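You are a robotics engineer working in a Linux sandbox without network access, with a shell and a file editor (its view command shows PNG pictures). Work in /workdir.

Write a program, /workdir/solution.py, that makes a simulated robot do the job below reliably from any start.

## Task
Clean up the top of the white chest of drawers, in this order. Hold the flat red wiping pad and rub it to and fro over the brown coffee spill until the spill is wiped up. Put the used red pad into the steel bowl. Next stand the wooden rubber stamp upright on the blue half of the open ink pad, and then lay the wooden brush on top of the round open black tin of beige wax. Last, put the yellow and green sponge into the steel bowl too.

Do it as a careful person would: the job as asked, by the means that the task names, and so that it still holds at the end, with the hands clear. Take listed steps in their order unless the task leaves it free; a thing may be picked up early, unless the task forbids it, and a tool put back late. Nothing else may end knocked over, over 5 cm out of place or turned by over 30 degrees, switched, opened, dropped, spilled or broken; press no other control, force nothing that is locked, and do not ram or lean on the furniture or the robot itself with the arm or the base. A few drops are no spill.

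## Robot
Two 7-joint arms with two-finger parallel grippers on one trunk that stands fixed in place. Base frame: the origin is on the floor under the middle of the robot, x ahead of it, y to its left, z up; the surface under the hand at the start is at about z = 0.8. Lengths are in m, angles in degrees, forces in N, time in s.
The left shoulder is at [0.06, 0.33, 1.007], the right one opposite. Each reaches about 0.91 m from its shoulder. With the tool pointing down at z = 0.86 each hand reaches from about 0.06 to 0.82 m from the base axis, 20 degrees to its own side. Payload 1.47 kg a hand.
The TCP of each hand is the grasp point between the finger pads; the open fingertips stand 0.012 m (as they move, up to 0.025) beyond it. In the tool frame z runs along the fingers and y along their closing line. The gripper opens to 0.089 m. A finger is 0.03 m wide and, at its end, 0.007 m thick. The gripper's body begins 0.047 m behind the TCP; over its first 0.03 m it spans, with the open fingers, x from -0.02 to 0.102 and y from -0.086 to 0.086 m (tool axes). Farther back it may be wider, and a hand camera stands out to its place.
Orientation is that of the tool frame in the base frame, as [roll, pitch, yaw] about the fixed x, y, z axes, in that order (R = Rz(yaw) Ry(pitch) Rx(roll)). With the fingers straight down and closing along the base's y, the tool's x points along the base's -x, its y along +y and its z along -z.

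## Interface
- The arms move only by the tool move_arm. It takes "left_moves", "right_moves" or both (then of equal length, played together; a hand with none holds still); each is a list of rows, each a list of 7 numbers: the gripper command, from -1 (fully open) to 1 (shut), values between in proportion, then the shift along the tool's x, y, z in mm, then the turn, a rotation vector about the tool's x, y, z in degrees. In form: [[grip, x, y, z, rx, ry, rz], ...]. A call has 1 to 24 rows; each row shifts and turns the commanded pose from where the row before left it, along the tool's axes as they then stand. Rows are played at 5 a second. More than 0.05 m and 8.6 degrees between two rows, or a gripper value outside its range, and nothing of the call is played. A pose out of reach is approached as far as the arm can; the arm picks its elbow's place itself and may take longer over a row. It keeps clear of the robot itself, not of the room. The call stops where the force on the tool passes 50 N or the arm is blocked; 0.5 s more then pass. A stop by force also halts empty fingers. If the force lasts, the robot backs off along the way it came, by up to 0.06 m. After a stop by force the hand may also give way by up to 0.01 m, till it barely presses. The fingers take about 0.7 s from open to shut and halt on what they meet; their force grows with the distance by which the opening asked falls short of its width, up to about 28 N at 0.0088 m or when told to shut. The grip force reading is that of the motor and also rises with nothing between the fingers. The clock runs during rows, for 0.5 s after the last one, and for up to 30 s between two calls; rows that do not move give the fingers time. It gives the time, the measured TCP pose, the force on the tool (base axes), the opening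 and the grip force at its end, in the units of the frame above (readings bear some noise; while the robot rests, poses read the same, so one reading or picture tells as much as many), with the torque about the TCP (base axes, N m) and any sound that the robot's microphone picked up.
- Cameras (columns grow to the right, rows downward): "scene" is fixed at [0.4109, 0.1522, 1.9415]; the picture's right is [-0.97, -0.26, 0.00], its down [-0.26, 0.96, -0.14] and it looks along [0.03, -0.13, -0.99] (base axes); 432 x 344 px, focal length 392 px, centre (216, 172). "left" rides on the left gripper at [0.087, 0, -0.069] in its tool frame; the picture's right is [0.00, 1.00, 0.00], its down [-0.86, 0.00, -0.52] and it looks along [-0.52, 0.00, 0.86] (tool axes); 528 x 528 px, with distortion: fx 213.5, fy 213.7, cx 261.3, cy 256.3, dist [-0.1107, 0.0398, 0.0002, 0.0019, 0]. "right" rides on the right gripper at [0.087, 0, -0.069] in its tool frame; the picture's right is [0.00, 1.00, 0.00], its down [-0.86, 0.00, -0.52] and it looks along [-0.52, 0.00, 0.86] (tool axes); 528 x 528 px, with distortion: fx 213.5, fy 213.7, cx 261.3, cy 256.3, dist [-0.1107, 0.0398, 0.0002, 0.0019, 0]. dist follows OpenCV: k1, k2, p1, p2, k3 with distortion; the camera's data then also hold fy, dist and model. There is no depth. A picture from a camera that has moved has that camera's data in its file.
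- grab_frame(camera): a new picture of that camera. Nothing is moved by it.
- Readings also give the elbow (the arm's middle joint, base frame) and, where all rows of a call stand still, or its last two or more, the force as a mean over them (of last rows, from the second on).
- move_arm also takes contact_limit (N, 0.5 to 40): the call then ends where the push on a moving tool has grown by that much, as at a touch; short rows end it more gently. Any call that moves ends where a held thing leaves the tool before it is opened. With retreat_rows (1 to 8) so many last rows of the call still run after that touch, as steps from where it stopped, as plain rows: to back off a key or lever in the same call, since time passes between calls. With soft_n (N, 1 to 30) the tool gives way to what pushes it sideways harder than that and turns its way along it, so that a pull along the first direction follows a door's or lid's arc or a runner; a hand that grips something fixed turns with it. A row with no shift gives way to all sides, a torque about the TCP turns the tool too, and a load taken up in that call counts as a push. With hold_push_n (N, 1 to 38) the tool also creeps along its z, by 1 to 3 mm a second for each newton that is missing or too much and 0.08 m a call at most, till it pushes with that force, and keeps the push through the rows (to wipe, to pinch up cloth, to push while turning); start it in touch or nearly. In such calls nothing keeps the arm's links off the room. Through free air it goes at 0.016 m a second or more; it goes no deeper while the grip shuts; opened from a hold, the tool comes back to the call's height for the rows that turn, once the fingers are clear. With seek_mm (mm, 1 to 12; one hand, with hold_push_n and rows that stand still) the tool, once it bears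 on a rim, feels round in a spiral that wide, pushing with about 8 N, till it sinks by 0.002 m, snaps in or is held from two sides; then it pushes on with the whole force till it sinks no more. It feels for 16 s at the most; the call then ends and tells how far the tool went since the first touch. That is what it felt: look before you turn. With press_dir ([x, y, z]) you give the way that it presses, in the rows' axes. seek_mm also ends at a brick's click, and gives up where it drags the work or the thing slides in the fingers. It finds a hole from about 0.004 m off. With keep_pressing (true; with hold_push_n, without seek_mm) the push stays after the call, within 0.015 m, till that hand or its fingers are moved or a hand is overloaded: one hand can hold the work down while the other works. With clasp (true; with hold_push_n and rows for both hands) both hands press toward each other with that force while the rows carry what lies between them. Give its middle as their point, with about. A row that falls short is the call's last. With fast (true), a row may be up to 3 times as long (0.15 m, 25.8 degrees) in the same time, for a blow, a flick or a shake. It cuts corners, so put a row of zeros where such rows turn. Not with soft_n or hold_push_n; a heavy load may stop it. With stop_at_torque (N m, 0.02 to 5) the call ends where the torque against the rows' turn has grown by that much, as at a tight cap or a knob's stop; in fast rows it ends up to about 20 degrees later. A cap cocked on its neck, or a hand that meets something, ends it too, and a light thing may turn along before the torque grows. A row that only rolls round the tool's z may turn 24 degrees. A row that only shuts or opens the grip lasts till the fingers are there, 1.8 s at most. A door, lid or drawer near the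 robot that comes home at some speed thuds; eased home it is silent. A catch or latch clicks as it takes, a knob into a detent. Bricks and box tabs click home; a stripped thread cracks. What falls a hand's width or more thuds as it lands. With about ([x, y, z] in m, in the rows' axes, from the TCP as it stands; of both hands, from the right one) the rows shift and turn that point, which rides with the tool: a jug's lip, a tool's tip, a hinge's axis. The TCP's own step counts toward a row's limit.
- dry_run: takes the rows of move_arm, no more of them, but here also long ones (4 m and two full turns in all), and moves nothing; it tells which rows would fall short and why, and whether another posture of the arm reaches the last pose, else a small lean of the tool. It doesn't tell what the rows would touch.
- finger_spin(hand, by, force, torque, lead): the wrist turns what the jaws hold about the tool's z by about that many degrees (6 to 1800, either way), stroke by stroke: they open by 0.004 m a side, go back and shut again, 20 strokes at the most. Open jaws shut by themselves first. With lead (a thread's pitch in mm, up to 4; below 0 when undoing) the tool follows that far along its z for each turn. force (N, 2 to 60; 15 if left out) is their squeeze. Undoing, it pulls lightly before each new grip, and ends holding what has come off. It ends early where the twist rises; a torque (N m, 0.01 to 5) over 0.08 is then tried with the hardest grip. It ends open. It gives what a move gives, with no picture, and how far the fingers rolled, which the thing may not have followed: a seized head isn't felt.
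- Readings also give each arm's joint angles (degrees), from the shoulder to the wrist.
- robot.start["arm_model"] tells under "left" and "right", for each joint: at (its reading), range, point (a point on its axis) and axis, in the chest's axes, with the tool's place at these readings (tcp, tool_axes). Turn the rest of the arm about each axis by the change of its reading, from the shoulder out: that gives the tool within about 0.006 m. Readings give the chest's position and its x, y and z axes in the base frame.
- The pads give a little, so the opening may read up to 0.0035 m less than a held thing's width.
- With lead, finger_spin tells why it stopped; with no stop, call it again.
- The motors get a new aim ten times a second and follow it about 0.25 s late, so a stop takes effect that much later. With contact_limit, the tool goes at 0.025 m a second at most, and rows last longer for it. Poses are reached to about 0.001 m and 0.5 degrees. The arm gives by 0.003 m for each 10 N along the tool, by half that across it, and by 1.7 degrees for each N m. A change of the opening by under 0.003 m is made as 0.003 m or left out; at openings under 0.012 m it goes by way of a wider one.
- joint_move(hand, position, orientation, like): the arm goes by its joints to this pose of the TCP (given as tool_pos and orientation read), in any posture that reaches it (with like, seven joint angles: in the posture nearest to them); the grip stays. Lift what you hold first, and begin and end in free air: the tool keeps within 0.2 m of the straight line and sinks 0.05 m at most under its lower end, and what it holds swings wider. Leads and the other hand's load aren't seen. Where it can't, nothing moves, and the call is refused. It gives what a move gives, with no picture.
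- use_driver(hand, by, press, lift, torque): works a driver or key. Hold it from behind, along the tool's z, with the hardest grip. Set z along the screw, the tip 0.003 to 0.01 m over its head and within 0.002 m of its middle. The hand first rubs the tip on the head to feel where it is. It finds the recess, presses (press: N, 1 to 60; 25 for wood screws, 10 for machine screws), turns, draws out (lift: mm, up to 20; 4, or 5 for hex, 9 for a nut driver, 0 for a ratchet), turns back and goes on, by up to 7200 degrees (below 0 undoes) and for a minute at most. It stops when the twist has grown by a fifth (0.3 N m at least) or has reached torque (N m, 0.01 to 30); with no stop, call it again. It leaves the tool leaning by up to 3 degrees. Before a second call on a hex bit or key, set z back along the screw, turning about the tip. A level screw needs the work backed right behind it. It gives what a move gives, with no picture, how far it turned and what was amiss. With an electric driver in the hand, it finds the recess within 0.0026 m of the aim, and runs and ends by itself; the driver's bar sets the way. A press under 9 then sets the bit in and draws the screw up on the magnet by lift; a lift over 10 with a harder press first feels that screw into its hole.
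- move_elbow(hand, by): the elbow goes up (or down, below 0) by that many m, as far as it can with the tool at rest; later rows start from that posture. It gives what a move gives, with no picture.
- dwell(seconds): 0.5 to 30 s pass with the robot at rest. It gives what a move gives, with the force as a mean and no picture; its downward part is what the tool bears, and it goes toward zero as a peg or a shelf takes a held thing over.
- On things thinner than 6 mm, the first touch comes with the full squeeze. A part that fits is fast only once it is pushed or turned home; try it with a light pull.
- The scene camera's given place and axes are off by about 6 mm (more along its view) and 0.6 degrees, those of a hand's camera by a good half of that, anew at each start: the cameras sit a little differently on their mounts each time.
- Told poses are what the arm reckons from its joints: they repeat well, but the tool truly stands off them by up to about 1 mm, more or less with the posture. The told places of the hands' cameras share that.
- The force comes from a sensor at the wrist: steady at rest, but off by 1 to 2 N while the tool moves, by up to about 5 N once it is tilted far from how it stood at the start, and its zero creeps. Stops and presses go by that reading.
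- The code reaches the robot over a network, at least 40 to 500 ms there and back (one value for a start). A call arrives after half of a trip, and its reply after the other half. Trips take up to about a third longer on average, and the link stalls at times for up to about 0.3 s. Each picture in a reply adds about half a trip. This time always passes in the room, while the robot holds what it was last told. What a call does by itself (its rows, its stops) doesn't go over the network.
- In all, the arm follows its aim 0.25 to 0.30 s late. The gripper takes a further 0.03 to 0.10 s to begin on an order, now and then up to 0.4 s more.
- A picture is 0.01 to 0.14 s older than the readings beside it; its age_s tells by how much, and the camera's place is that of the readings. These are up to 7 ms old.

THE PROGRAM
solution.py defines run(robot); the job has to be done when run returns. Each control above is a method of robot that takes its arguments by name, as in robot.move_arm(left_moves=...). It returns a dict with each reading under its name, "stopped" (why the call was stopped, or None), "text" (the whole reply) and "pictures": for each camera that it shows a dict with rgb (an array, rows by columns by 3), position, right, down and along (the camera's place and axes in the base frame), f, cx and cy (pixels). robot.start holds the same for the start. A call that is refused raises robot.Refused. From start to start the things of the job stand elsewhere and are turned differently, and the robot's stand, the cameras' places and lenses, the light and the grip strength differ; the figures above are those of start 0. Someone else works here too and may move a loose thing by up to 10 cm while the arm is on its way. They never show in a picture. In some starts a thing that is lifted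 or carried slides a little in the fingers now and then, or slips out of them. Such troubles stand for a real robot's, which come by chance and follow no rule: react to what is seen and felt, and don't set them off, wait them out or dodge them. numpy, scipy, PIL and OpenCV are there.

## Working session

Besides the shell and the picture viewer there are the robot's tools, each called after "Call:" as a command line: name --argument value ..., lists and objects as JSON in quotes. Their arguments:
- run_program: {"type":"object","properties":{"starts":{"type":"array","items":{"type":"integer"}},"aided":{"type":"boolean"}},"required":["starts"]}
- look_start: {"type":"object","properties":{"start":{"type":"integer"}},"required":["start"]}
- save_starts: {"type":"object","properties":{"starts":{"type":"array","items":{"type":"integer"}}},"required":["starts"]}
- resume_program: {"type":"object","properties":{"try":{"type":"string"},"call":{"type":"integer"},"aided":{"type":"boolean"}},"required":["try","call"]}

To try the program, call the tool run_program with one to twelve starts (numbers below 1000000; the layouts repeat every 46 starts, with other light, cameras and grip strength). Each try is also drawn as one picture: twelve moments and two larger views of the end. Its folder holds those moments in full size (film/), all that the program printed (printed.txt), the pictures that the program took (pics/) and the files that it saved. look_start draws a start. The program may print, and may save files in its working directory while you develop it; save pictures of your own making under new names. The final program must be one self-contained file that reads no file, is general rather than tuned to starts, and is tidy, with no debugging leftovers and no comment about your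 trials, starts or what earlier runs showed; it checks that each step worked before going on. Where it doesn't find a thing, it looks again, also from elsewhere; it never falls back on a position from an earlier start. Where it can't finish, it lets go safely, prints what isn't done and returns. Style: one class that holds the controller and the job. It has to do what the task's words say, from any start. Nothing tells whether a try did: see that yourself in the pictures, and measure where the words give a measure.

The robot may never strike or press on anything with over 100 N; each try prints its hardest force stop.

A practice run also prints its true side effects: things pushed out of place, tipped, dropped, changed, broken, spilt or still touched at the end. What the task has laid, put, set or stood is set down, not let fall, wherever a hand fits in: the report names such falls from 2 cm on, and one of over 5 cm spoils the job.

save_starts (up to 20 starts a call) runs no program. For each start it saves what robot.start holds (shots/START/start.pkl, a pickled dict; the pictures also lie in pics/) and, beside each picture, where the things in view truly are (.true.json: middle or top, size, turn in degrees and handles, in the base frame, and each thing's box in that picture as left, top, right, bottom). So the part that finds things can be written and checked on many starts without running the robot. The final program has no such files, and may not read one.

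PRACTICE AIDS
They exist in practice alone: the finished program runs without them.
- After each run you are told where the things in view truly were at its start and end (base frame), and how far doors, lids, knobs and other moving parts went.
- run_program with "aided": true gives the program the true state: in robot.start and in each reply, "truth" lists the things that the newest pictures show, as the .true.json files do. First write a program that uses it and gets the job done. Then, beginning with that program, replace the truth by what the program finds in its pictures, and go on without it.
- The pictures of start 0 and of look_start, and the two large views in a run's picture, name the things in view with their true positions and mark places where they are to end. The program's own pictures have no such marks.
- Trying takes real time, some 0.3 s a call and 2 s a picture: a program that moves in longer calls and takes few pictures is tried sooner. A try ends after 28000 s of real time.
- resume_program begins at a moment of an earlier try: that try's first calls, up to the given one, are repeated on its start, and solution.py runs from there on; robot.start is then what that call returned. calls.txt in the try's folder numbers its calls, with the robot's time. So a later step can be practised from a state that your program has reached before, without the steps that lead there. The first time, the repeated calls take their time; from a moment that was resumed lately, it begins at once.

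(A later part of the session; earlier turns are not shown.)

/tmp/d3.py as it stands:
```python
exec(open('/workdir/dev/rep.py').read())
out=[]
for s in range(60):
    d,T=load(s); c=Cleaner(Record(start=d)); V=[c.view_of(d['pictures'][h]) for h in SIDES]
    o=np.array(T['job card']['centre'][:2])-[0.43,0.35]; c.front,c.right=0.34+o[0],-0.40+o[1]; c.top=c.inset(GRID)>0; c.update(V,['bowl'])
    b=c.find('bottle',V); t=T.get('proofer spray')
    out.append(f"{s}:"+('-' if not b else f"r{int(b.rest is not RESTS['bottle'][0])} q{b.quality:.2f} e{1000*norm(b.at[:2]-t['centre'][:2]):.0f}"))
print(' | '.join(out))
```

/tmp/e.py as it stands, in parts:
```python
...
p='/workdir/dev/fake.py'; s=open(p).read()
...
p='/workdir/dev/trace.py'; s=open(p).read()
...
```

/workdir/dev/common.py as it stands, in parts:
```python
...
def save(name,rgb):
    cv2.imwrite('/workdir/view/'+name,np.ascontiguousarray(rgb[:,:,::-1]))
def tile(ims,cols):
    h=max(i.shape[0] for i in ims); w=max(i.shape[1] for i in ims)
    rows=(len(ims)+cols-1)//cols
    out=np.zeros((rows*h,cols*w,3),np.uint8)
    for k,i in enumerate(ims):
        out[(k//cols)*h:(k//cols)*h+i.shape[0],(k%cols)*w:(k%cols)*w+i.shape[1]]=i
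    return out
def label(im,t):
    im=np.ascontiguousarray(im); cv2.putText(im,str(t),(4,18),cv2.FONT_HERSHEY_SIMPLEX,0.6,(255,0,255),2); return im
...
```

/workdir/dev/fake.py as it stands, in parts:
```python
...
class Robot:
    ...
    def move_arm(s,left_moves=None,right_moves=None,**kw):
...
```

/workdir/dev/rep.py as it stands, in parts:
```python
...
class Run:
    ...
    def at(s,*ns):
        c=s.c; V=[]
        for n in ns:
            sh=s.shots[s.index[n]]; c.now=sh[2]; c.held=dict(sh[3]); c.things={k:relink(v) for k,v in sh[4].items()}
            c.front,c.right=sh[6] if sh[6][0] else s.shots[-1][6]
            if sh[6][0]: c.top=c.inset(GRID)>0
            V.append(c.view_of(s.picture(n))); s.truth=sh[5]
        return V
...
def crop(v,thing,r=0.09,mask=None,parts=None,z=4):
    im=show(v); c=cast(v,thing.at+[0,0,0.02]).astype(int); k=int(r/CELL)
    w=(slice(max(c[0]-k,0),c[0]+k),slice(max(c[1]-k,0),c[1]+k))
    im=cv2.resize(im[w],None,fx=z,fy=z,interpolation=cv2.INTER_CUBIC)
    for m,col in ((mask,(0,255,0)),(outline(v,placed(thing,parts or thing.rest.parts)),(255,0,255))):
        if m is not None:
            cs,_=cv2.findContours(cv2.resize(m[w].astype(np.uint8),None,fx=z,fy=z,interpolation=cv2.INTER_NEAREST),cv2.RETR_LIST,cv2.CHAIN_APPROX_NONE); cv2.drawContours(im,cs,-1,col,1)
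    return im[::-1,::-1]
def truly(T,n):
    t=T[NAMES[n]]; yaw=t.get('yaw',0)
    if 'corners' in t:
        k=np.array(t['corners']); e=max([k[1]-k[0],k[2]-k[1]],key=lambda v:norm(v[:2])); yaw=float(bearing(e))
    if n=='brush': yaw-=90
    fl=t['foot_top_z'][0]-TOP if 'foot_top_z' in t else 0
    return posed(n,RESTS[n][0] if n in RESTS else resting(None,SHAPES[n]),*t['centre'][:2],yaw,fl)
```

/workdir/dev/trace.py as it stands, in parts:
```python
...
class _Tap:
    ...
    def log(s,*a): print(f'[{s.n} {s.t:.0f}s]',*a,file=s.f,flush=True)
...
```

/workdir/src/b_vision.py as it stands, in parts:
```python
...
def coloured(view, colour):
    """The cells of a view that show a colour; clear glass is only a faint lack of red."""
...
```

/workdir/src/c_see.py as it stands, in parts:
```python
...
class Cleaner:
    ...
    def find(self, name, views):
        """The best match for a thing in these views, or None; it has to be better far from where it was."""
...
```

```bash
cd /workdir && sed -i "s/o=np.array(T\['job card'\]\['centre'\]\[:2\])-\[0.43,0.35\];/o=np.array(T['job card']['centre'][:2])-[0.43,0.35] if 'job card' in T else np.array(T['proofer spray']['centre'][:2])-[0.43,-0.332];/" /tmp/d3.py && python3 /tmp/d3.py
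```

```text
0:r0 q0.66 e4 | 1:r0 q0.74 e3 | 2:r0 q0.70 e13 | 3:r0 q0.71 e8 | 4:r0 q0.59 e9 | 5:r0 q0.67 e10 | 6:r0 q0.65 e14 | 7:r0 q0.67 e13 | 8:r0 q0.58 e9 | 9:r1 q0.65 e113 | 10:r0 q0.56 e14 | 11:r0 q0.59 e16 | 12:r0 q0.66 e14 | 13:r0 q0.61 e12 | 14:r0 q0.62 e6 | 15:r0 q0.69 e7 | 16:r0 q0.63 e1 | 17:r1 q0.72 e110 | 18:r0 q0.72 e7 | 19:r0 q0.66 e10 | 20:r0 q0.73 e8 | 21:r0 q0.70 e4 | 22:r0 q0.62 e8 | 23:r0 q0.54 e8 | 24:r0 q0.66 e10 | 25:r0 q0.72 e82 | 26:r0 q0.73 e6 | 27:r0 q0.72 e6 | 28:r0 q0.65 e10 | 29:r0 q0.71 e4 | 30:r0 q0.64 e11 | 31:r0 q0.71 e6 | 32:r0 q0.68 e16 | 33:r0 q0.66 e10 | 34:r0 q0.62 e13 | 35:r0 q0.67 e6 | 36:r0 q0.69 e7 | 37:r0 q0.60 e11 | 38:r0 q0.71 e5 | 39:r0 q0.68 e5 | 40:r0 q0.71 e6 | 41:r0 q0.63 e16 | 42:r0 q0.64 e5 | 43:r0 q0.72 e6 | 44:r0 q0.70 e6 | 45:r0 q0.66 e5 | 46:r0 q0.69 e6 | 47:r0 q0.65 e12 | 48:r0 q0.62 e20 | 49:r0 q0.67 e11 | 50:r0 q0.61 e16 | 51:r0 q0.66 e4 | 52:r0 q0.58 e7 | 53:r0 q0.67 e20 | 54:r0 q0.66 e18 | 55:r1 q0.73 e111 | 56:r0 q0.66 e6 | 57:r0 q0.65 e5 | 58:r0 q0.66 e8 | 59:r0 q0.61 e16
```

Call:
run_program --starts '[17,12,18,31]' --aided true

```text
start 17: the program ran to its end; ended at 471 s after 261 calls; force stops 0; side effects: none; picture: runs/020_start17/film.png
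truly, at the start (base frame, m): scouring pad middle [0.335, -0.204, 0.805], turned 80.0 degrees; steel bowl middle [0.6, -0.36, 0.848], turned -91.0 degrees; rubber stamp middle [0.293, 0.222, 0.839], turned 0.0 degrees; ink pad middle [0.309, 0.097, 0.807], turned 1.0 degrees; pale wax brush middle [0.553, -0.158, 0.818], turned -24.0 degrees; open tin of shoe wax middle [0.677, -0.183, 0.809], turned 96.0 degrees; sponge middle [0.441, 0.295, 0.816]; ink pad lid middle [0.307, 0.17, 0.802], turned to 180.0 degrees (shut 0.0, open 180.0); proofer spray middle [0.474, -0.4, 0.85], turned -151.0 degrees; job card middle [0.33, 0.3, 0.801], turned -85.0 degrees; dial middle [0.61, 0.3, 0.848], turned to 0.0 degrees (shut 0.0, open 355.0); kitchen timer middle [0.61, 0.3, 0.817], turned -90.0 degrees
truly, at the end (base frame, m): scouring pad middle [0.604, -0.353, 0.824]; steel bowl middle [0.6, -0.359, 0.848], turned -91.0 degrees; rubber stamp middle [0.315, 0.103, 0.853], turned 1.0 degrees; ink pad middle [0.306, 0.098, 0.807], turned 1.0 degrees; pale wax brush middle [0.673, -0.183, 0.836], turned 41.0 degrees; open tin of shoe wax middle [0.677, -0.184, 0.809], turned 96.0 degrees; sponge middle [0.597, -0.367, 0.84], turned -117.0 degrees; proofer spray middle [0.474, -0.4, 0.85], turned -151.0 degrees; measuring jug middle [0.535, 0.44, 0.872], turned 0.0 degrees; job card middle [0.33, 0.3, 0.801], turned -85.0 degrees; dial middle [0.61, 0.3, 0.848], turned to 0.0 degrees (shut 0.0, open 355.0); navy shoelace middle [0.373, 0.477, 0.802]; kitchen timer middle [0.61, 0.3, 0.817], turned -90.0 degrees; ink pad lid middle [0.305, 0.171, 0.802], turned to 180.0 degrees (shut 0.0, open 180.0)
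truly, parts that move: ink pad lid turns from 0 (shut) to 180 (open) degrees: 180 at the start, 180 to 180 on the way, 180 at the end; dial turns from 0 (shut) to 355 (open) degrees: 0 at the start, 0 to 0 on the way, 0 at the end; top right supply chest drawer slides from 0 (shut) to 393 (open) mm: 0 at the start, 0 to 0 on the way, 0 at the end; second right supply chest drawer slides from 0 (shut) to 393 (open) mm: 0 at the start, 0 to 0 on the way, 0 at the end; top left supply chest drawer slides from 0 (shut) to 393 (open) mm: 0 at the start, 0 to 0 on the way, 0 at the end; second left supply chest drawer slides from 0 (shut) to 393 (open) mm: 0 at the start, 0 to 0 on the way, 0 at the end; hot tap turns from 0 (shut) to 85 (open) degrees: 0 at the start, 0 to 0 on the way, 0 at the end
Not done: the stamp isn't at the ink pad

start 12: the program ran to its end; ended at 225 s after 131 calls; force stops 0; side effects: none; picture: runs/020_start12/film.png
truly, at the start (base frame, m): scouring pad middle [0.361, -0.114, 0.805], turned 96.0 degrees; steel bowl middle [0.654, -0.305, 0.848], turned 75.0 degrees; rubber stamp middle [0.377, 0.18, 0.839], turned 24.0 degrees; ink pad middle [0.551, 0.168, 0.807], turned 177.0 degrees; pale wax brush middle [0.628, -0.017, 0.818], turned -89.0 degrees; open tin of shoe wax middle [0.669, 0.118, 0.809], turned 177.0 degrees; sponge middle [0.703, 0.24, 0.816]; proofer spray trigger middle [0.38, -0.301, 0.98], turned to -0.0 degrees (shut 0.0, open 20.0); proofer spray middle [0.38, -0.332, 0.912], turned -90.0 degrees; job card middle [0.38, 0.35, 0.801], turned -85.0 degrees; ink pad lid middle [0.547, 0.095, 0.802], turned to 180.0 degrees (shut 0.0, open 180.0)
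truly, at the end (base frame, m): scouring pad middle [0.661, -0.314, 0.823]; steel bowl middle [0.655, -0.307, 0.848], turned 76.0 degrees; rubber stamp middle [0.575, 0.172, 0.853], turned -3.0 degrees; ink pad middle [0.574, 0.172, 0.807], turned 177.0 degrees; pale wax brush middle [0.669, 0.118, 0.836], turned -80.0 degrees; open tin of shoe wax middle [0.669, 0.118, 0.809], turned 177.0 degrees; sponge middle [0.654, -0.308, 0.836], turned -148.0 degrees; proofer spray trigger middle [0.38, -0.301, 0.98], turned to -0.0 degrees (shut 0.0, open 20.0); proofer spray middle [0.38, -0.332, 0.912], turned -90.0 degrees; job card middle [0.38, 0.35, 0.801], turned -85.0 degrees; measuring jug middle [0.585, 0.49, 0.872], turned 0.0 degrees; dial middle [0.66, 0.35, 0.848], turned to 0.0 degrees (shut 0.0, open 355.0); navy shoelace middle [0.423, 0.527, 0.802]; washing-up liquid middle [0.629, -0.4, 1.522], turned -90.0 degrees; kitchen timer middle [0.66, 0.35, 0.817], turned -90.0 degrees
truly, parts that move: proofer spray trigger turns from 0 (shut) to 20 (open) degrees: -0 at the start, -0 to -0 on the way, -0 at the end; ink pad lid turns from 0 (shut) to 180 (open) degrees: 180 at the start, 180 to 180 on the way, 180 at the end; dial turns from 0 (shut) to 355 (open) degrees: 0 at the start, 0 to 0 on the way, 0 at the end; top right supply chest drawer slides from 0 (shut) to 393 (open) mm: 0 at the start, 0 to 0 on the way, 0 at the end; top left supply chest drawer slides from 0 (shut) to 393 (open) mm: 0 at the start, 0 to 0 on the way, 0 at the end; second right supply chest drawer slides from 0 (shut) to 393 (open) mm: 0 at the start, 0 to 0 on the way, 0 at the end; hot tap turns from 0 (shut) to 85 (open) degrees: 0 at the start, 0 to 0 on the way, 0 at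 the end; tap spout turns from 0 (shut) to 60 (open) degrees: 0 at the start, 0 to 0 on the way, 0 at the end
All done.

start 18: the program ran to its end; ended at 249 s after 120 calls; force stops 0; side effects: none; picture: runs/020_start18/film.png
truly, at the start (base frame, m): scouring pad middle [0.358, -0.217, 0.805], turned 53.0 degrees; steel bowl middle [0.673, -0.364, 0.848], turned 1.0 degrees; rubber stamp middle [0.327, -0.067, 0.839], turned 177.0 degrees; ink pad middle [0.626, 0.048, 0.807], turned 17.0 degrees; pale wax brush middle [0.754, 0.105, 0.818], turned 25.0 degrees; open tin of shoe wax middle [0.656, -0.094, 0.809], turned 0.0 degrees; sponge middle [0.497, 0.272, 0.816]; proofer spray trigger middle [0.38, -0.351, 0.98], turned to -0.0 degrees (shut 0.0, open 20.0); cream cleaner middle [0.626, -0.136, 1.513], turned -91.0 degrees; proofer spray middle [0.38, -0.382, 0.912], turned -90.0 degrees; job card middle [0.38, 0.3, 0.801], turned -85.0 degrees; ink pad lid middle [0.605, 0.118, 0.802], turned to 180.0 degrees (shut 0.0, open 180.0)
truly, at the end (base frame, m): scouring pad middle [0.662, -0.353, 0.828]; steel bowl middle [0.671, -0.363, 0.848], turned 1.0 degrees; rubber stamp middle [0.624, 0.056, 0.853], turned -169.0 degrees; ink pad middle [0.626, 0.053, 0.807], turned 12.0 degrees; pale wax brush middle [0.652, -0.093, 0.836], turned 29.0 degrees; open tin of shoe wax middle [0.656, -0.094, 0.809], turned 0.0 degrees; sponge middle [0.678, -0.37, 0.838], turned 47.0 degrees; proofer spray trigger middle [0.38, -0.351, 0.98], turned to -0.0 degrees (shut 0.0, open 20.0); proofer spray middle [0.38, -0.382, 0.912], turned -90.0 degrees; measuring jug middle [0.585, 0.44, 0.872], turned 0.0 degrees; job card middle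 [0.38, 0.3, 0.801], turned -85.0 degrees; navy shoelace middle [0.423, 0.477, 0.802]; dial middle [0.66, 0.3, 0.848], turned to 0.0 degrees (shut 0.0, open 355.0); kitchen timer middle [0.66, 0.3, 0.817], turned -90.0 degrees
truly, parts that move: proofer spray trigger turns from 0 (shut) to 20 (open) degrees: -0 at the start, -0 to -0 on the way, -0 at the end; ink pad lid turns from 0 (shut) to 180 (open) degrees: 180 at the start, 180 to 180 on the way, 180 at the end; dial turns from 0 (shut) to 355 (open) degrees: 0 at the start, 0 to 0 on the way, 0 at the end; top right supply chest drawer slides from 0 (shut) to 393 (open) mm: 0 at the start, 0 to 0 on the way, 0 at the end; top left supply chest drawer slides from 0 (shut) to 393 (open) mm: 0 at the start, 0 to 0 on the way, 0 at the end; hot tap turns from 0 (shut) to 85 (open) degrees: 0 at the start, 0 to 0 on the way, 0 at the end; tap spout turns from 0 (shut) to 60 (open) degrees: 0 at the start, 0 to 0 on the way, 0 at the end
All done.

start 31: the program ran to its end; ended at 177 s after 97 calls; force stops 0; side effects: none; picture: runs/020_start31/film.png
truly, at the start (base frame, m): scouring pad middle [0.391, -0.269, 0.805], turned 0.0 degrees; steel bowl middle [0.627, -0.326, 0.848], turned 169.0 degrees; rubber stamp middle [0.49, 0.133, 0.839], turned 37.0 degrees; ink pad middle [0.645, 0.144, 0.807], turned -45.0 degrees; pale wax brush middle [0.642, -0.076, 0.818], turned 5.0 degrees; open tin of shoe wax middle [0.767, -0.058, 0.809], turned 78.0 degrees; sponge middle [0.614, 0.274, 0.816]; proofer spray trigger middle [0.43, -0.351, 0.98], turned to -0.0 degrees (shut 0.0, open 20.0); proofer spray middle [0.43, -0.382, 0.912], turned -90.0 degrees; job card middle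 [0.43, 0.3, 0.801], turned -85.0 degrees
truly, at the end (base frame, m): scouring pad middle [0.593, -0.343, 0.847]; steel bowl middle [0.627, -0.327, 0.848], turned 170.0 degrees; rubber stamp middle [0.641, 0.145, 0.853], turned -42.0 degrees; ink pad middle [0.645, 0.144, 0.807], turned -45.0 degrees; pale wax brush middle [0.767, -0.057, 0.836], turned -40.0 degrees; open tin of shoe wax middle [0.767, -0.058, 0.809], turned 78.0 degrees; sponge middle [0.632, -0.316, 0.838], turned 76.0 degrees; proofer spray trigger middle [0.43, -0.351, 0.98], turned to -0.0 degrees (shut 0.0, open 20.0); proofer spray middle [0.43, -0.382, 0.912], turned -90.0 degrees; job card middle [0.43, 0.3, 0.801], turned -85.0 degrees; measuring jug middle [0.635, 0.44, 0.872], turned 0.0 degrees; navy shoelace middle [0.473, 0.477, 0.802]; dial middle [0.71, 0.3, 0.848], turned to 0.0 degrees (shut 0.0, open 355.0)
truly, parts that move: proofer spray trigger turns from 0 (shut) to 20 (open) degrees: -0 at the start, -0 to -0 on the way, -0 at the end; dial turns from 0 (shut) to 355 (open) degrees: 0 at the start, 0 to 0 on the way, 0 at the end; ink pad lid turns from 0 (shut) to 180 (open) degrees: 180 at the start, 180 to 180 on the way, 180 at the end; hot tap turns from 0 (shut) to 85 (open) degrees: 0 at the start, 0 to 0 on the way, 0 at the end
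All done.
```

```bash
cd /workdir && cat > dev/lg.sh <<'EOF'
#!/bin/sh
# usage: lg.sh RUN  -> compact log
grep -v "SURVEY\|    \. " /workdir/runs/$1/log.txt | sed -E 's/\| [a-z]{3} = e[0-9]( a-?[0-9])? //g; s/bow = e[0-9] //; s/cpu[0-9.]+//; s/  +/ /g; s/np.int64//' | cut -c1-${2:-150}
EOF
chmod +x dev/lg.sh; dev/lg.sh 020_start17 | head -50; echo; dev/lg.sh 020_start18 | tail -24;  for s in 17 12 18 31; do grep -h "done:" runs/020_start$s/log.txt | awk '{printf "%s ", $NF}'; echo; done
```

```text
[4 7s] see 4 bow q0.47 e2 | bot q0.59 rest1 e112! | tim q0.61 e8 | jug q0.56 e31! | car q0.74 e3 | pad q0.84 e5 a-2 | sta q0.63 e2 a-0 | bru q0.71 e2 
[4 7s] top 0.25 -0.446 spill ((2340), array([0.414, 0.004]))
[6 7s] see 2 pad = e5 a-2 
[6 7s] done: [] pad z 0.805
[6 7s] PICK pad right [ 0.345 -0.156 0.825 -11.5 0. -3.5 ] -> [ 0.6 -0.368 0.858 -0. -0. 0. ]
[11 18s] see 2 | pad q0.96 e6 a0 
[16 31s] STROKE [ 0.44 0.072 0.83 -15. -0. 0. ] [ 0.418 -0.01 ] covers 585 of 585
[25 51s] see 2 | bru - | spo q0.91 e16! 
[28 56s] residue 0 known 1.0
[31 63s] see 2 | sta q0.77 e24! a4 | spo = e16! | tin q0.95 e13! 
[31 63s] LOWER pad [ 0.597 -0.368 0.858 -15. -0. 0. ]
[33 71s] SHED
[47 91s] see 2 sta q0.54 e18! a-10 | spo = e16! | tin q0.97 e10! 
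[47 91s] done: ['pad'] pad z 0.846
[47 91s] PICK stamp left [ 0.291 0.24 0.858 315. 0. 0. ] -> [ 0.309 0.098 0.872 -33.25 -0. 0. ]
[50 98s] see 2 | sta q0.82 e3 a-3 | spo q0.88 e2 | ink q0.83 e7 a1 | tin = e10! 
[57 109s] see 2 | tin = e10! 
[57 109s] LOWER stamp [ 0.313 0.103 0.872 -39.5 -0. 0. ]
[64 122s] see 2 sta q0.68 e22! a-1 | tin q0.97 e10! 
[64 122s] done: ['pad'] pad z 0.846
[64 122s] PICK stamp right [ 0.309 0.126 0.872 60. 0. 0. ] -> [ 0.313 0.103 0.872 57. -0. 0. ]
[69 131s] see 2 | sta q0.98 e7 a2 | tin = e10! 
[72 136s] see 2 | sta q0.96 e7 a-1 | tin = e10! 
[79 146s] see 2 | tin = e10! 
[79 146s] LOWER stamp [ 0.313 0.103 0.872 57. -0. 0. ]
[87 160s] see 2 sta q0.69 e23! a0 | tin q0.97 e10! 
[87 160s] done: ['pad'] pad z 0.846
[87 160s] PICK stamp right [ 0.311 0.126 0.872 60. 0. 0. ] -> [ 0.313 0.103 0.872 61. -0. 0. ]
[92 171s] see 2 | sta q0.95 e7 a1 | tin = e10! 
[95 175s] see 2 | sta q0.98 e8 a0 | tin = e10! 
[102 186s] see 2 | tin = e10! 
[102 186s] LOWER stamp [ 0.313 0.103 0.872 60.75 -0. 0. ]
[110 201s] see 2 sta q0.67 e23! a-0 | tin q0.97 e10! 
[110 201s] done: ['pad'] pad z 0.846
[110 201s] PICK stamp right [ 0.312 0.126 0.872 60. 0. 0. ] -> [ 0.313 0.103 0.872 62.5 -0. 0. ]
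[115 210s] see 2 | sta q0.97 e7 a6 | tin = e10! 
[118 215s] see 2 | sta q0.96 e8 a0 | tin = e10! 
[125 225s] see 2 | tin = e10! 
[125 225s] LOWER stamp [ 0.313 0.103 0.872 62.25 -0. 0. ]
[133 240s] see 2 sta q0.69 e23! a-1 | tin q0.97 e10! 
[133 240s] done: ['pad'] pad z 0.846
[133 240s] PICK stamp right [ 0.311 0.125 0.872 60. 0. 0. ] -> [ 0.313 0.103 0.872 62.25 -0. 0. ]
[138 250s] see 2 | sta q0.95 e8 a0 | tin = e10! 
[145 261s] see 2 | tin = e10! 
[145 261s] LOWER stamp [ 0.313 0.103 0.872 60.75 -0. 0. ]
[153 275s] see 2 sta q0.69 e23! a1 | tin q0.97 e10! 
[153 275s] done: ['pad'] pad z 0.846
[153 275s] PICK stamp right [ 0.311 0.126 0.872 60. 0. 0. ] -> [ 0.313 0.103 0.872 61.5 -0. 0. ]
[158 285s] see 2 | sta q0.98 e7 a3 | tin = e10! 
[161 289s] see 2 | sta q0.97 e6 a4 | tin = e10! 

[47 100s] PICK stamp left [ 0.333 -0.07 0.858 315. 0. 0. ] -> [ 0.626 0.05 0.872 -23.5 -0. 0. ]
[52 110s] see 2 | sta q0.97 e2 a2 
[59 123s] see 2 | bru q0.91 e6 a-1 | tin q0.96 e2 
[59 123s] LOWER stamp [ 0.626 0.05 0.872 -27.25 -0. 0. ]
[66 136s] see 2 sta q0.85 e2 a2 
[66 136s] done: ['pad', 'stamp'] pad z 0.844
[66 136s] SHOVE brush
[71 148s] see 2 | sta q0.93 e1 a-1 | tin q0.93 e3 
[77 162s] shoved [-0.063 0.03 0. ]
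[81 167s] see 2 sta = e1 a-1 | bru q0.92 e4 a0 
[81 167s] done: ['pad', 'stamp'] pad z 0.844
[81 167s] PICK brush left [ 0.693 0.145 0.832 292.5 28. 0. ] -> [ 0.644 -0.088 0.85 -40. 28. -0. ]
[84 173s] see 2 | sta q0.93 e1 a0 | bru q0.92 e2 a0 | tin q0.93 e3 
[92 190s] see 2 
[92 190s] LOWER brush [ 0.647 -0.084 0.85 -60. 28. 0. ]
[100 204s] see 2 sta = e7 a5 | bru q0.91 e3 a-0 
[100 204s] done: ['pad', 'stamp', 'brush'] pad z 0.844
[100 204s] PICK sponge right [ 0.498 0.271 0.832 54.75 28. 0. ] -> [ 0.68 -0.364 0.861 -15. 13. -0. ]
[103 212s] see 2 | spo q0.95 e4 | tin - 
[112 232s] see 2 
[112 232s] LOWER sponge [ 0.678 -0.356 0.861 45. 13. -0. ]
[120 247s] see 2 sta = e7 a5 | bru q0.94 e3 a-0 
[120 247s] done: ['pad', 'stamp', 'brush', 'sponge'] pad z 0.828
[120 247s] END
0.805 0.846 0.846 0.846 0.846 0.846 0.846 0.846 0.846 0.846 0.846 0.824 
0.805 0.805 0.847 0.847 0.847 0.847 0.823 
0.805 0.844 0.844 0.844 0.844 0.828 
0.805 0.861 0.861 0.861 0.847 
```

```bash
cd /workdir && grep -B3 -A12 "SHED" runs/020_start31/log.txt | cut -c1-120 | grep -v "see "; grep "grab_frame" runs/020_start31/calls.txt | awk '{printf "%s ", $1}'; cat > /tmp/d2.py <<'EOF'
exec(open('/workdir/dev/rep.py').read())
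R=Run('020_start17'); ims=[]
for ns in ((46,47),(63,64)):
    V=R.at(*ns); c=R.c; t=c.find('stamp',V); print(t.at,t.quality,t.shown,t.sure,truly(R.truth,'stamp').at)
    ims+=[crop(v,t,0.09,coloured(v,'wood'),z=3) for v in V]
R=Run('020_start31')
ns=sorted(k for k in R.index if k>0)
for n in [k for k in ns if 40<k<56][1::2][:2]+[ns[-1]]:
    V=R.at(n); ims.append(label(crop(V[0],R.c.things['bowl'],0.16,z=2),n))
save('m.png',tile(ims,4))
EOF
python3 /tmp/d2.py
```

```text
[28 57s] LOWER pad [  0.642  -0.327   0.858 -45.     -0.      0.   ]
[30 63s]    . right 13 {'contact_limit': 4} [ 0.641 -0.327  0.858] F [-0.8  0.   2. ] gap 0.006 17.8 
[30 63s] SHED
[31 64s]    . right 2 {'contact_limit': 3} [ 0.636 -0.332  0.859] F [-0.9 -0.3  0.9] gap 0.0153 0.5 
[32 65s]    . right 2 {'contact_limit': 3} [ 0.632 -0.337  0.859] F [-0.7 -0.4  0.6] gap 0.0295 0.5 
[33 66s]    . right 2 {'contact_limit': 3} [ 0.627 -0.341  0.861] F [-0.2  0.1  0.2] gap 0.0444 0.1 
[34 67s]    . right 2 {'contact_limit': 3} [ 0.622 -0.346  0.862] F [-0.2  0.3 -0.1] gap 0.0596 0.0 
[35 69s]    . right 2 {'contact_limit': 3} [ 0.618 -0.351  0.863] F [-0.2  0.2  0. ] gap 0.0743 0.0 
[36 70s]    . right 2 {'contact_limit': 3} [ 0.613 -0.354  0.864] F [0.9 1.2 0. ] gap 0.0883 0.1 
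[38 73s]    . right 1 {} [ 0.604 -0.364  0.924] F [-0.2  0.2 -0.1] gap 0.0 20.2 
[39 75s]    . right 1 {} [ 0.604 -0.364  0.924] F [-0.4  0.3 -0.1] gap 0.0888 0.2 
[40 76s] SURVEY
[42 81s]    . joint_move right 
[44 81s]   done: ['pad'] pad z 0.861
3 4 5 6 9 10 24 25 27 28 43 44 46 47 53 54 61 62 64 65 71 72 78 79 81 82 89 90 96 97 [0.291 0.24  0.8  ] 0.5392490473916246 1.0 3.3237142922616356 [0.293 0.222 0.8  ]
[0.309 0.126 0.814] 0.6837938403091075 1.0 1.507081296126714 [0.312 0.104 0.814]
```

View /workdir/view/m.png

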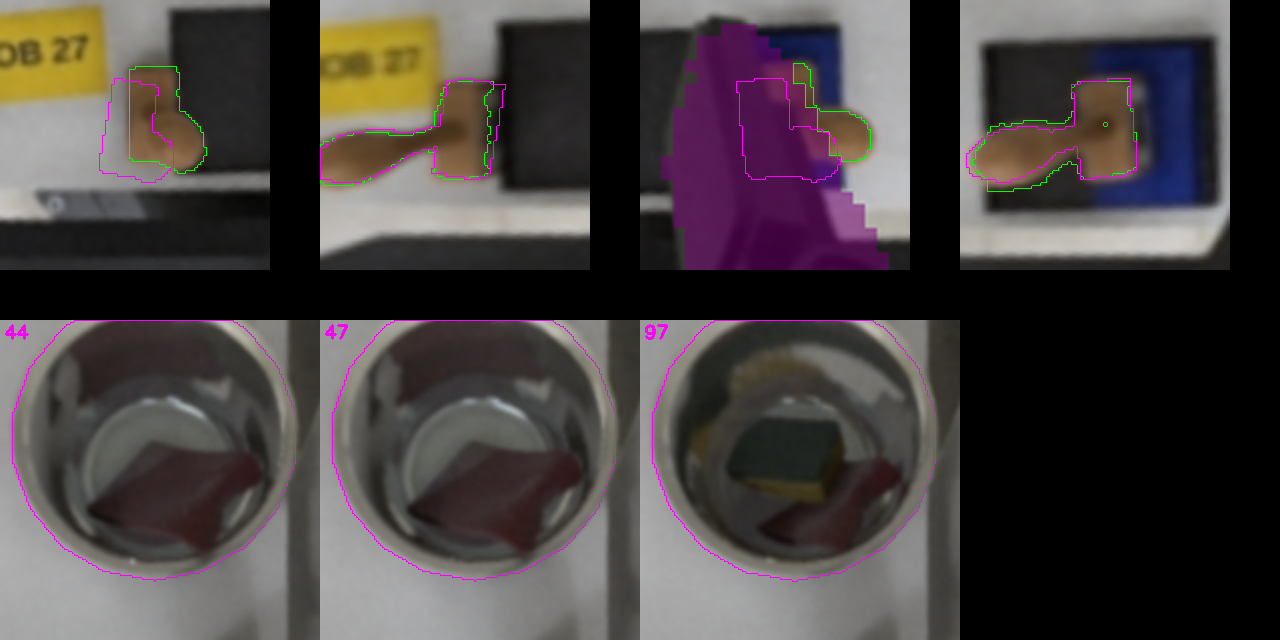

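```bash
cd /workdir && cat > solution.py <<'EOF'
import numpy as np
from scipy.spatial.transform import Rotation as Ro
np.set_printoptions(precision=3,suppress=True,linewidth=200)
def run(robot):
    now=[robot.start]; C=np.array([0.627,-0.326,0.8]); flap=np.array([1,1,0])/2**.5; up=np.array([0,0,1.])
    def go(grip,d,n=2,**k):
        R=Ro.from_euler('xyz',now[0]['right_orientation'],degrees=True).as_matrix()
        r=robot.move_arm(right_moves=[[grip,*map(float,R.T@np.array(d)/n),0,0,0]]*n,**k); now[0]=r
    def f(p): p=np.array(p)-C; return (int(1000*p@flap),int(1000*p[2]))
    def pic():
        r=now[0]; t=robot.grab_frame(camera='right').get('truth') or []
        if isinstance(t,dict): t=t['things']
        t=[x for x in t if x['name']=='scouring pad']
        print(f(r['right_tool_pos']),r['right_finger_gap'],np.round(r['right_ft_force'],1),(f(t[0]['centre']),[f(c) for c in t[0].get('corners',[])]) if t else None)
    pic()
    for k in range(1,7):
        go(1-k/3,-6.67*flap+up)
        if k%2==0: pic()
    for k in range(3): go(-1,-4*flap+20*up); pic()
    go(1,0*up,1); pic()
    go(1,25*flap); go(1,-75*up,15,contact_limit=3); pic()
    go(1,70*up,5); pic()
EOF
```

```text
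(no output)
```

Call:
resume_program --try "020_start31" --call 30 --aided true

```text
start 31: the program ran to its end; ended at 82 s after 23 calls; force stops 0; side effects: none; picture: runs/021_start31/film.png
truly, at the start (base frame, m): scouring pad middle [0.391, -0.269, 0.805], turned 0.0 degrees; steel bowl middle [0.627, -0.326, 0.848], turned 169.0 degrees; rubber stamp middle [0.49, 0.133, 0.839], turned 37.0 degrees; ink pad middle [0.645, 0.144, 0.807], turned -45.0 degrees; pale wax brush middle [0.642, -0.076, 0.818], turned 5.0 degrees; open tin of shoe wax middle [0.767, -0.058, 0.809], turned 78.0 degrees; sponge middle [0.614, 0.274, 0.816]; proofer spray trigger middle [0.43, -0.351, 0.98], turned to -0.0 degrees (shut 0.0, open 20.0); proofer spray middle [0.43, -0.382, 0.912], turned -90.0 degrees; job card middle [0.43, 0.3, 0.801], turned -85.0 degrees
truly, at the end (base frame, m): scouring pad middle [0.596, -0.339, 0.86]; steel bowl middle [0.627, -0.326, 0.848], turned 169.0 degrees; rubber stamp middle [0.49, 0.133, 0.839], turned 37.0 degrees; ink pad middle [0.645, 0.144, 0.807], turned -45.0 degrees; pale wax brush middle [0.642, -0.076, 0.818], turned 5.0 degrees; open tin of shoe wax middle [0.767, -0.058, 0.809], turned 78.0 degrees; sponge middle [0.614, 0.274, 0.816], turned 80.0 degrees; proofer spray middle [0.43, -0.382, 0.912], turned -90.0 degrees; plug middle [0.782, -0.54, 0.873], turned -90.0 degrees; top right supply chest drawer middle [0.521, -0.187, 0.68], slid to 0.0 (shut 0.0, open 0.393); job card middle [0.43, 0.3, 0.801], turned -85.0 degrees; measuring jug middle [0.635, 0.44, 0.872], turned 0.0 degrees; hot tap middle [0.785, -0.696, 0.931], turned to 0.0 degrees (shut 0.0, open 85.0); navy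 shoelace middle [0.473, 0.477, 0.802]; dial middle [0.71, 0.3, 0.848], turned to 0.0 degrees (shut 0.0, open 355.0); second right supply chest drawer middle [0.52, -0.187, 0.515], slid to 0.0 (shut 0.0, open 0.393)
truly, parts that move: proofer spray trigger turns from 0 (shut) to 20 (open) degrees: -0 at the start, -0 to -0 on the way, -0 at the end; dial turns from 0 (shut) to 355 (open) degrees: 0 at the start, 0 to 0 on the way, 0 at the end; top right supply chest drawer slides from 0 (shut) to 393 (open) mm: 0 at the start, 0 to 0 on the way, 0 at the end; second right supply chest drawer slides from 0 (shut) to 393 (open) mm: 0 at the start, 0 to 0 on the way, 0 at the end; ink pad lid turns from 0 (shut) to 180 (open) degrees: 180 at the start, 180 to 180 on the way, 180 at the end; top left supply chest drawer slides from 0 (shut) to 393 (open) mm: 0 at the start, 0 to 0 on the way, 0 at the end; hot tap turns from 0 (shut) to 85 (open) degrees: 0 at the start, 0 to 0 on the way, 0 at the end
(8, 57) 0.006 [-0.8  0.   2. ] ((10, 26), [(44, 12), (54, 12), (-12, 18), (-14, 15)])
(-4, 59) 0.0295 [-0.6 -0.3  0.6] ((2, 30), [(45, 12), (55, 12), (-32, 80), (-21, 19)])
(-17, 61) 0.0596 [-0.2  0.4  0.2] ((-5, 58), [(45, 12), (48, 10), (-64, 96), (-53, 97)])
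(-29, 64) 0.0883 [0.5 1.1 0.2] ((-26, 63), [(32, 16), (25, 21), (-91, 101), (-76, 94)])
(-34, 83) 0.0883 [-0.5  0.3 -0.3] ((-43, 69), [(4, 9), (-16, 11), (-98, 118), (-72, 117)])
(-38, 103) 0.0883 [-0.3  0.3 -0.1] ((-34, 61), [(27, 10), (17, 30), (-97, 99), (-84, 78)])
(-42, 124) 0.0883 [-0.4  0.2  0.1] ((-33, 60), [(28, 11), (20, 32), (-97, 99), (-85, 77)])
(-42, 123) 0.0 [-0.1  0.3  0.1] ((-33, 60), [(28, 11), (20, 32), (-97, 99), (-85, 77)])
(-17, 48) 0.0 [-0.2  0.   0.2] ((-36, 46), [(26, 11), (19, 23), (-95, 98), (-83, 72)])
(-17, 118) 0.0 [-0.1  0.3 -0.1] ((-31, 59), [(31, 11), (24, 34), (-95, 98), (-83, 74)])
```

```bash
cd /workdir && python3 - <<'EOF'
s=open('solution.py').read()
s=s.replace("        if k%2==0: pic()\n","").replace("go(-1,-4*flap+20*up); pic()","go(-1,-2*flap+20*up)")
s=s[:s.index("    go(1,25*flap)")]+'''    go(1,35*flap); go(1,-60*up,4); go(1,-35*up,7,contact_limit=2); pic()
    go(1,25*flap,5,hold_push_n=3); pic()
    go(1,70*up,5); pic()
'''
open('solution.py','w').write(s)
EOF
```

```text
(no output)
```

Call:
resume_program --try "020_start31" --call 30 --aided true

```text
start 31: the program ran to its end; ended at 83 s after 20 calls; force stops 0; side effects: none; picture: runs/022_start31/film.png
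truly, at the start (base frame, m): scouring pad middle [0.391, -0.269, 0.805], turned 0.0 degrees; steel bowl middle [0.627, -0.326, 0.848], turned 169.0 degrees; rubber stamp middle [0.49, 0.133, 0.839], turned 37.0 degrees; ink pad middle [0.645, 0.144, 0.807], turned -45.0 degrees; pale wax brush middle [0.642, -0.076, 0.818], turned 5.0 degrees; open tin of shoe wax middle [0.767, -0.058, 0.809], turned 78.0 degrees; sponge middle [0.614, 0.274, 0.816]; proofer spray trigger middle [0.43, -0.351, 0.98], turned to -0.0 degrees (shut 0.0, open 20.0); proofer spray middle [0.43, -0.382, 0.912], turned -90.0 degrees; job card middle [0.43, 0.3, 0.801], turned -85.0 degrees
truly, at the end (base frame, m): scouring pad middle [0.624, -0.333, 0.842]; steel bowl middle [0.627, -0.326, 0.848], turned 169.0 degrees; rubber stamp middle [0.49, 0.133, 0.839], turned 37.0 degrees; ink pad middle [0.645, 0.144, 0.807], turned -45.0 degrees; pale wax brush middle [0.642, -0.076, 0.818], turned 5.0 degrees; open tin of shoe wax middle [0.767, -0.058, 0.809], turned 78.0 degrees; sponge middle [0.614, 0.274, 0.816], turned 80.0 degrees; proofer spray middle [0.43, -0.382, 0.912], turned -90.0 degrees; proofer spray trigger middle [0.43, -0.351, 0.98], turned to -0.0 degrees (shut 0.0, open 20.0); plug middle [0.782, -0.54, 0.873], turned -90.0 degrees; top right supply chest drawer middle [0.521, -0.187, 0.68], slid to 0.0 (shut 0.0, open 0.393); job card middle [0.43, 0.3, 0.801], turned -85.0 degrees; measuring jug middle [0.635, 0.44, 0.872], turned 0.0 degrees; navy shoelace middle [0.473, 0.477, 0.802]; hot tap middle [0.785, -0.696, 0.931], turned to 0.0 degrees (shut 0.0, open 85.0); dial middle [0.71, 0.3, 0.848], turned to 0.0 degrees (shut 0.0, open 355.0)
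truly, parts that move: proofer spray trigger turns from 0 (shut) to 20 (open) degrees: -0 at the start, -0 to -0 on the way, -0 at the end; top right supply chest drawer slides from 0 (shut) to 393 (open) mm: 0 at the start, 0 to 0 on the way, 0 at the end; hot tap turns from 0 (shut) to 85 (open) degrees: 0 at the start, 0 to 0 on the way, 0 at the end; dial turns from 0 (shut) to 355 (open) degrees: 0 at the start, 0 to 0 on the way, 0 at the end
(8, 57) 0.006 [-0.8  0.   2. ] ((10, 26), [(44, 12), (54, 12), (-12, 18), (-14, 15)])
(-36, 123) 0.0 [-0.1  0.   0. ] ((-9, 47), [(55, 33), (65, 35), (-74, 57), (-75, 49)])
(-1, 34) 0.0 [-0.5  0.2  1.9] ((-7, 21), [(52, 23), (65, 18), (-69, 42), (-71, 35)])
(23, 33) 0.0 [-1.2 -0.9  2.2] ((1, 20), [(58, 29), (65, 25), (-67, 26), (-60, 25)])
(22, 103) 0.0 [-0.2  0.1 -0.1] ((-7, 41), [(61, 36), (65, 39), (-66, 35), (-64, 45)])
```

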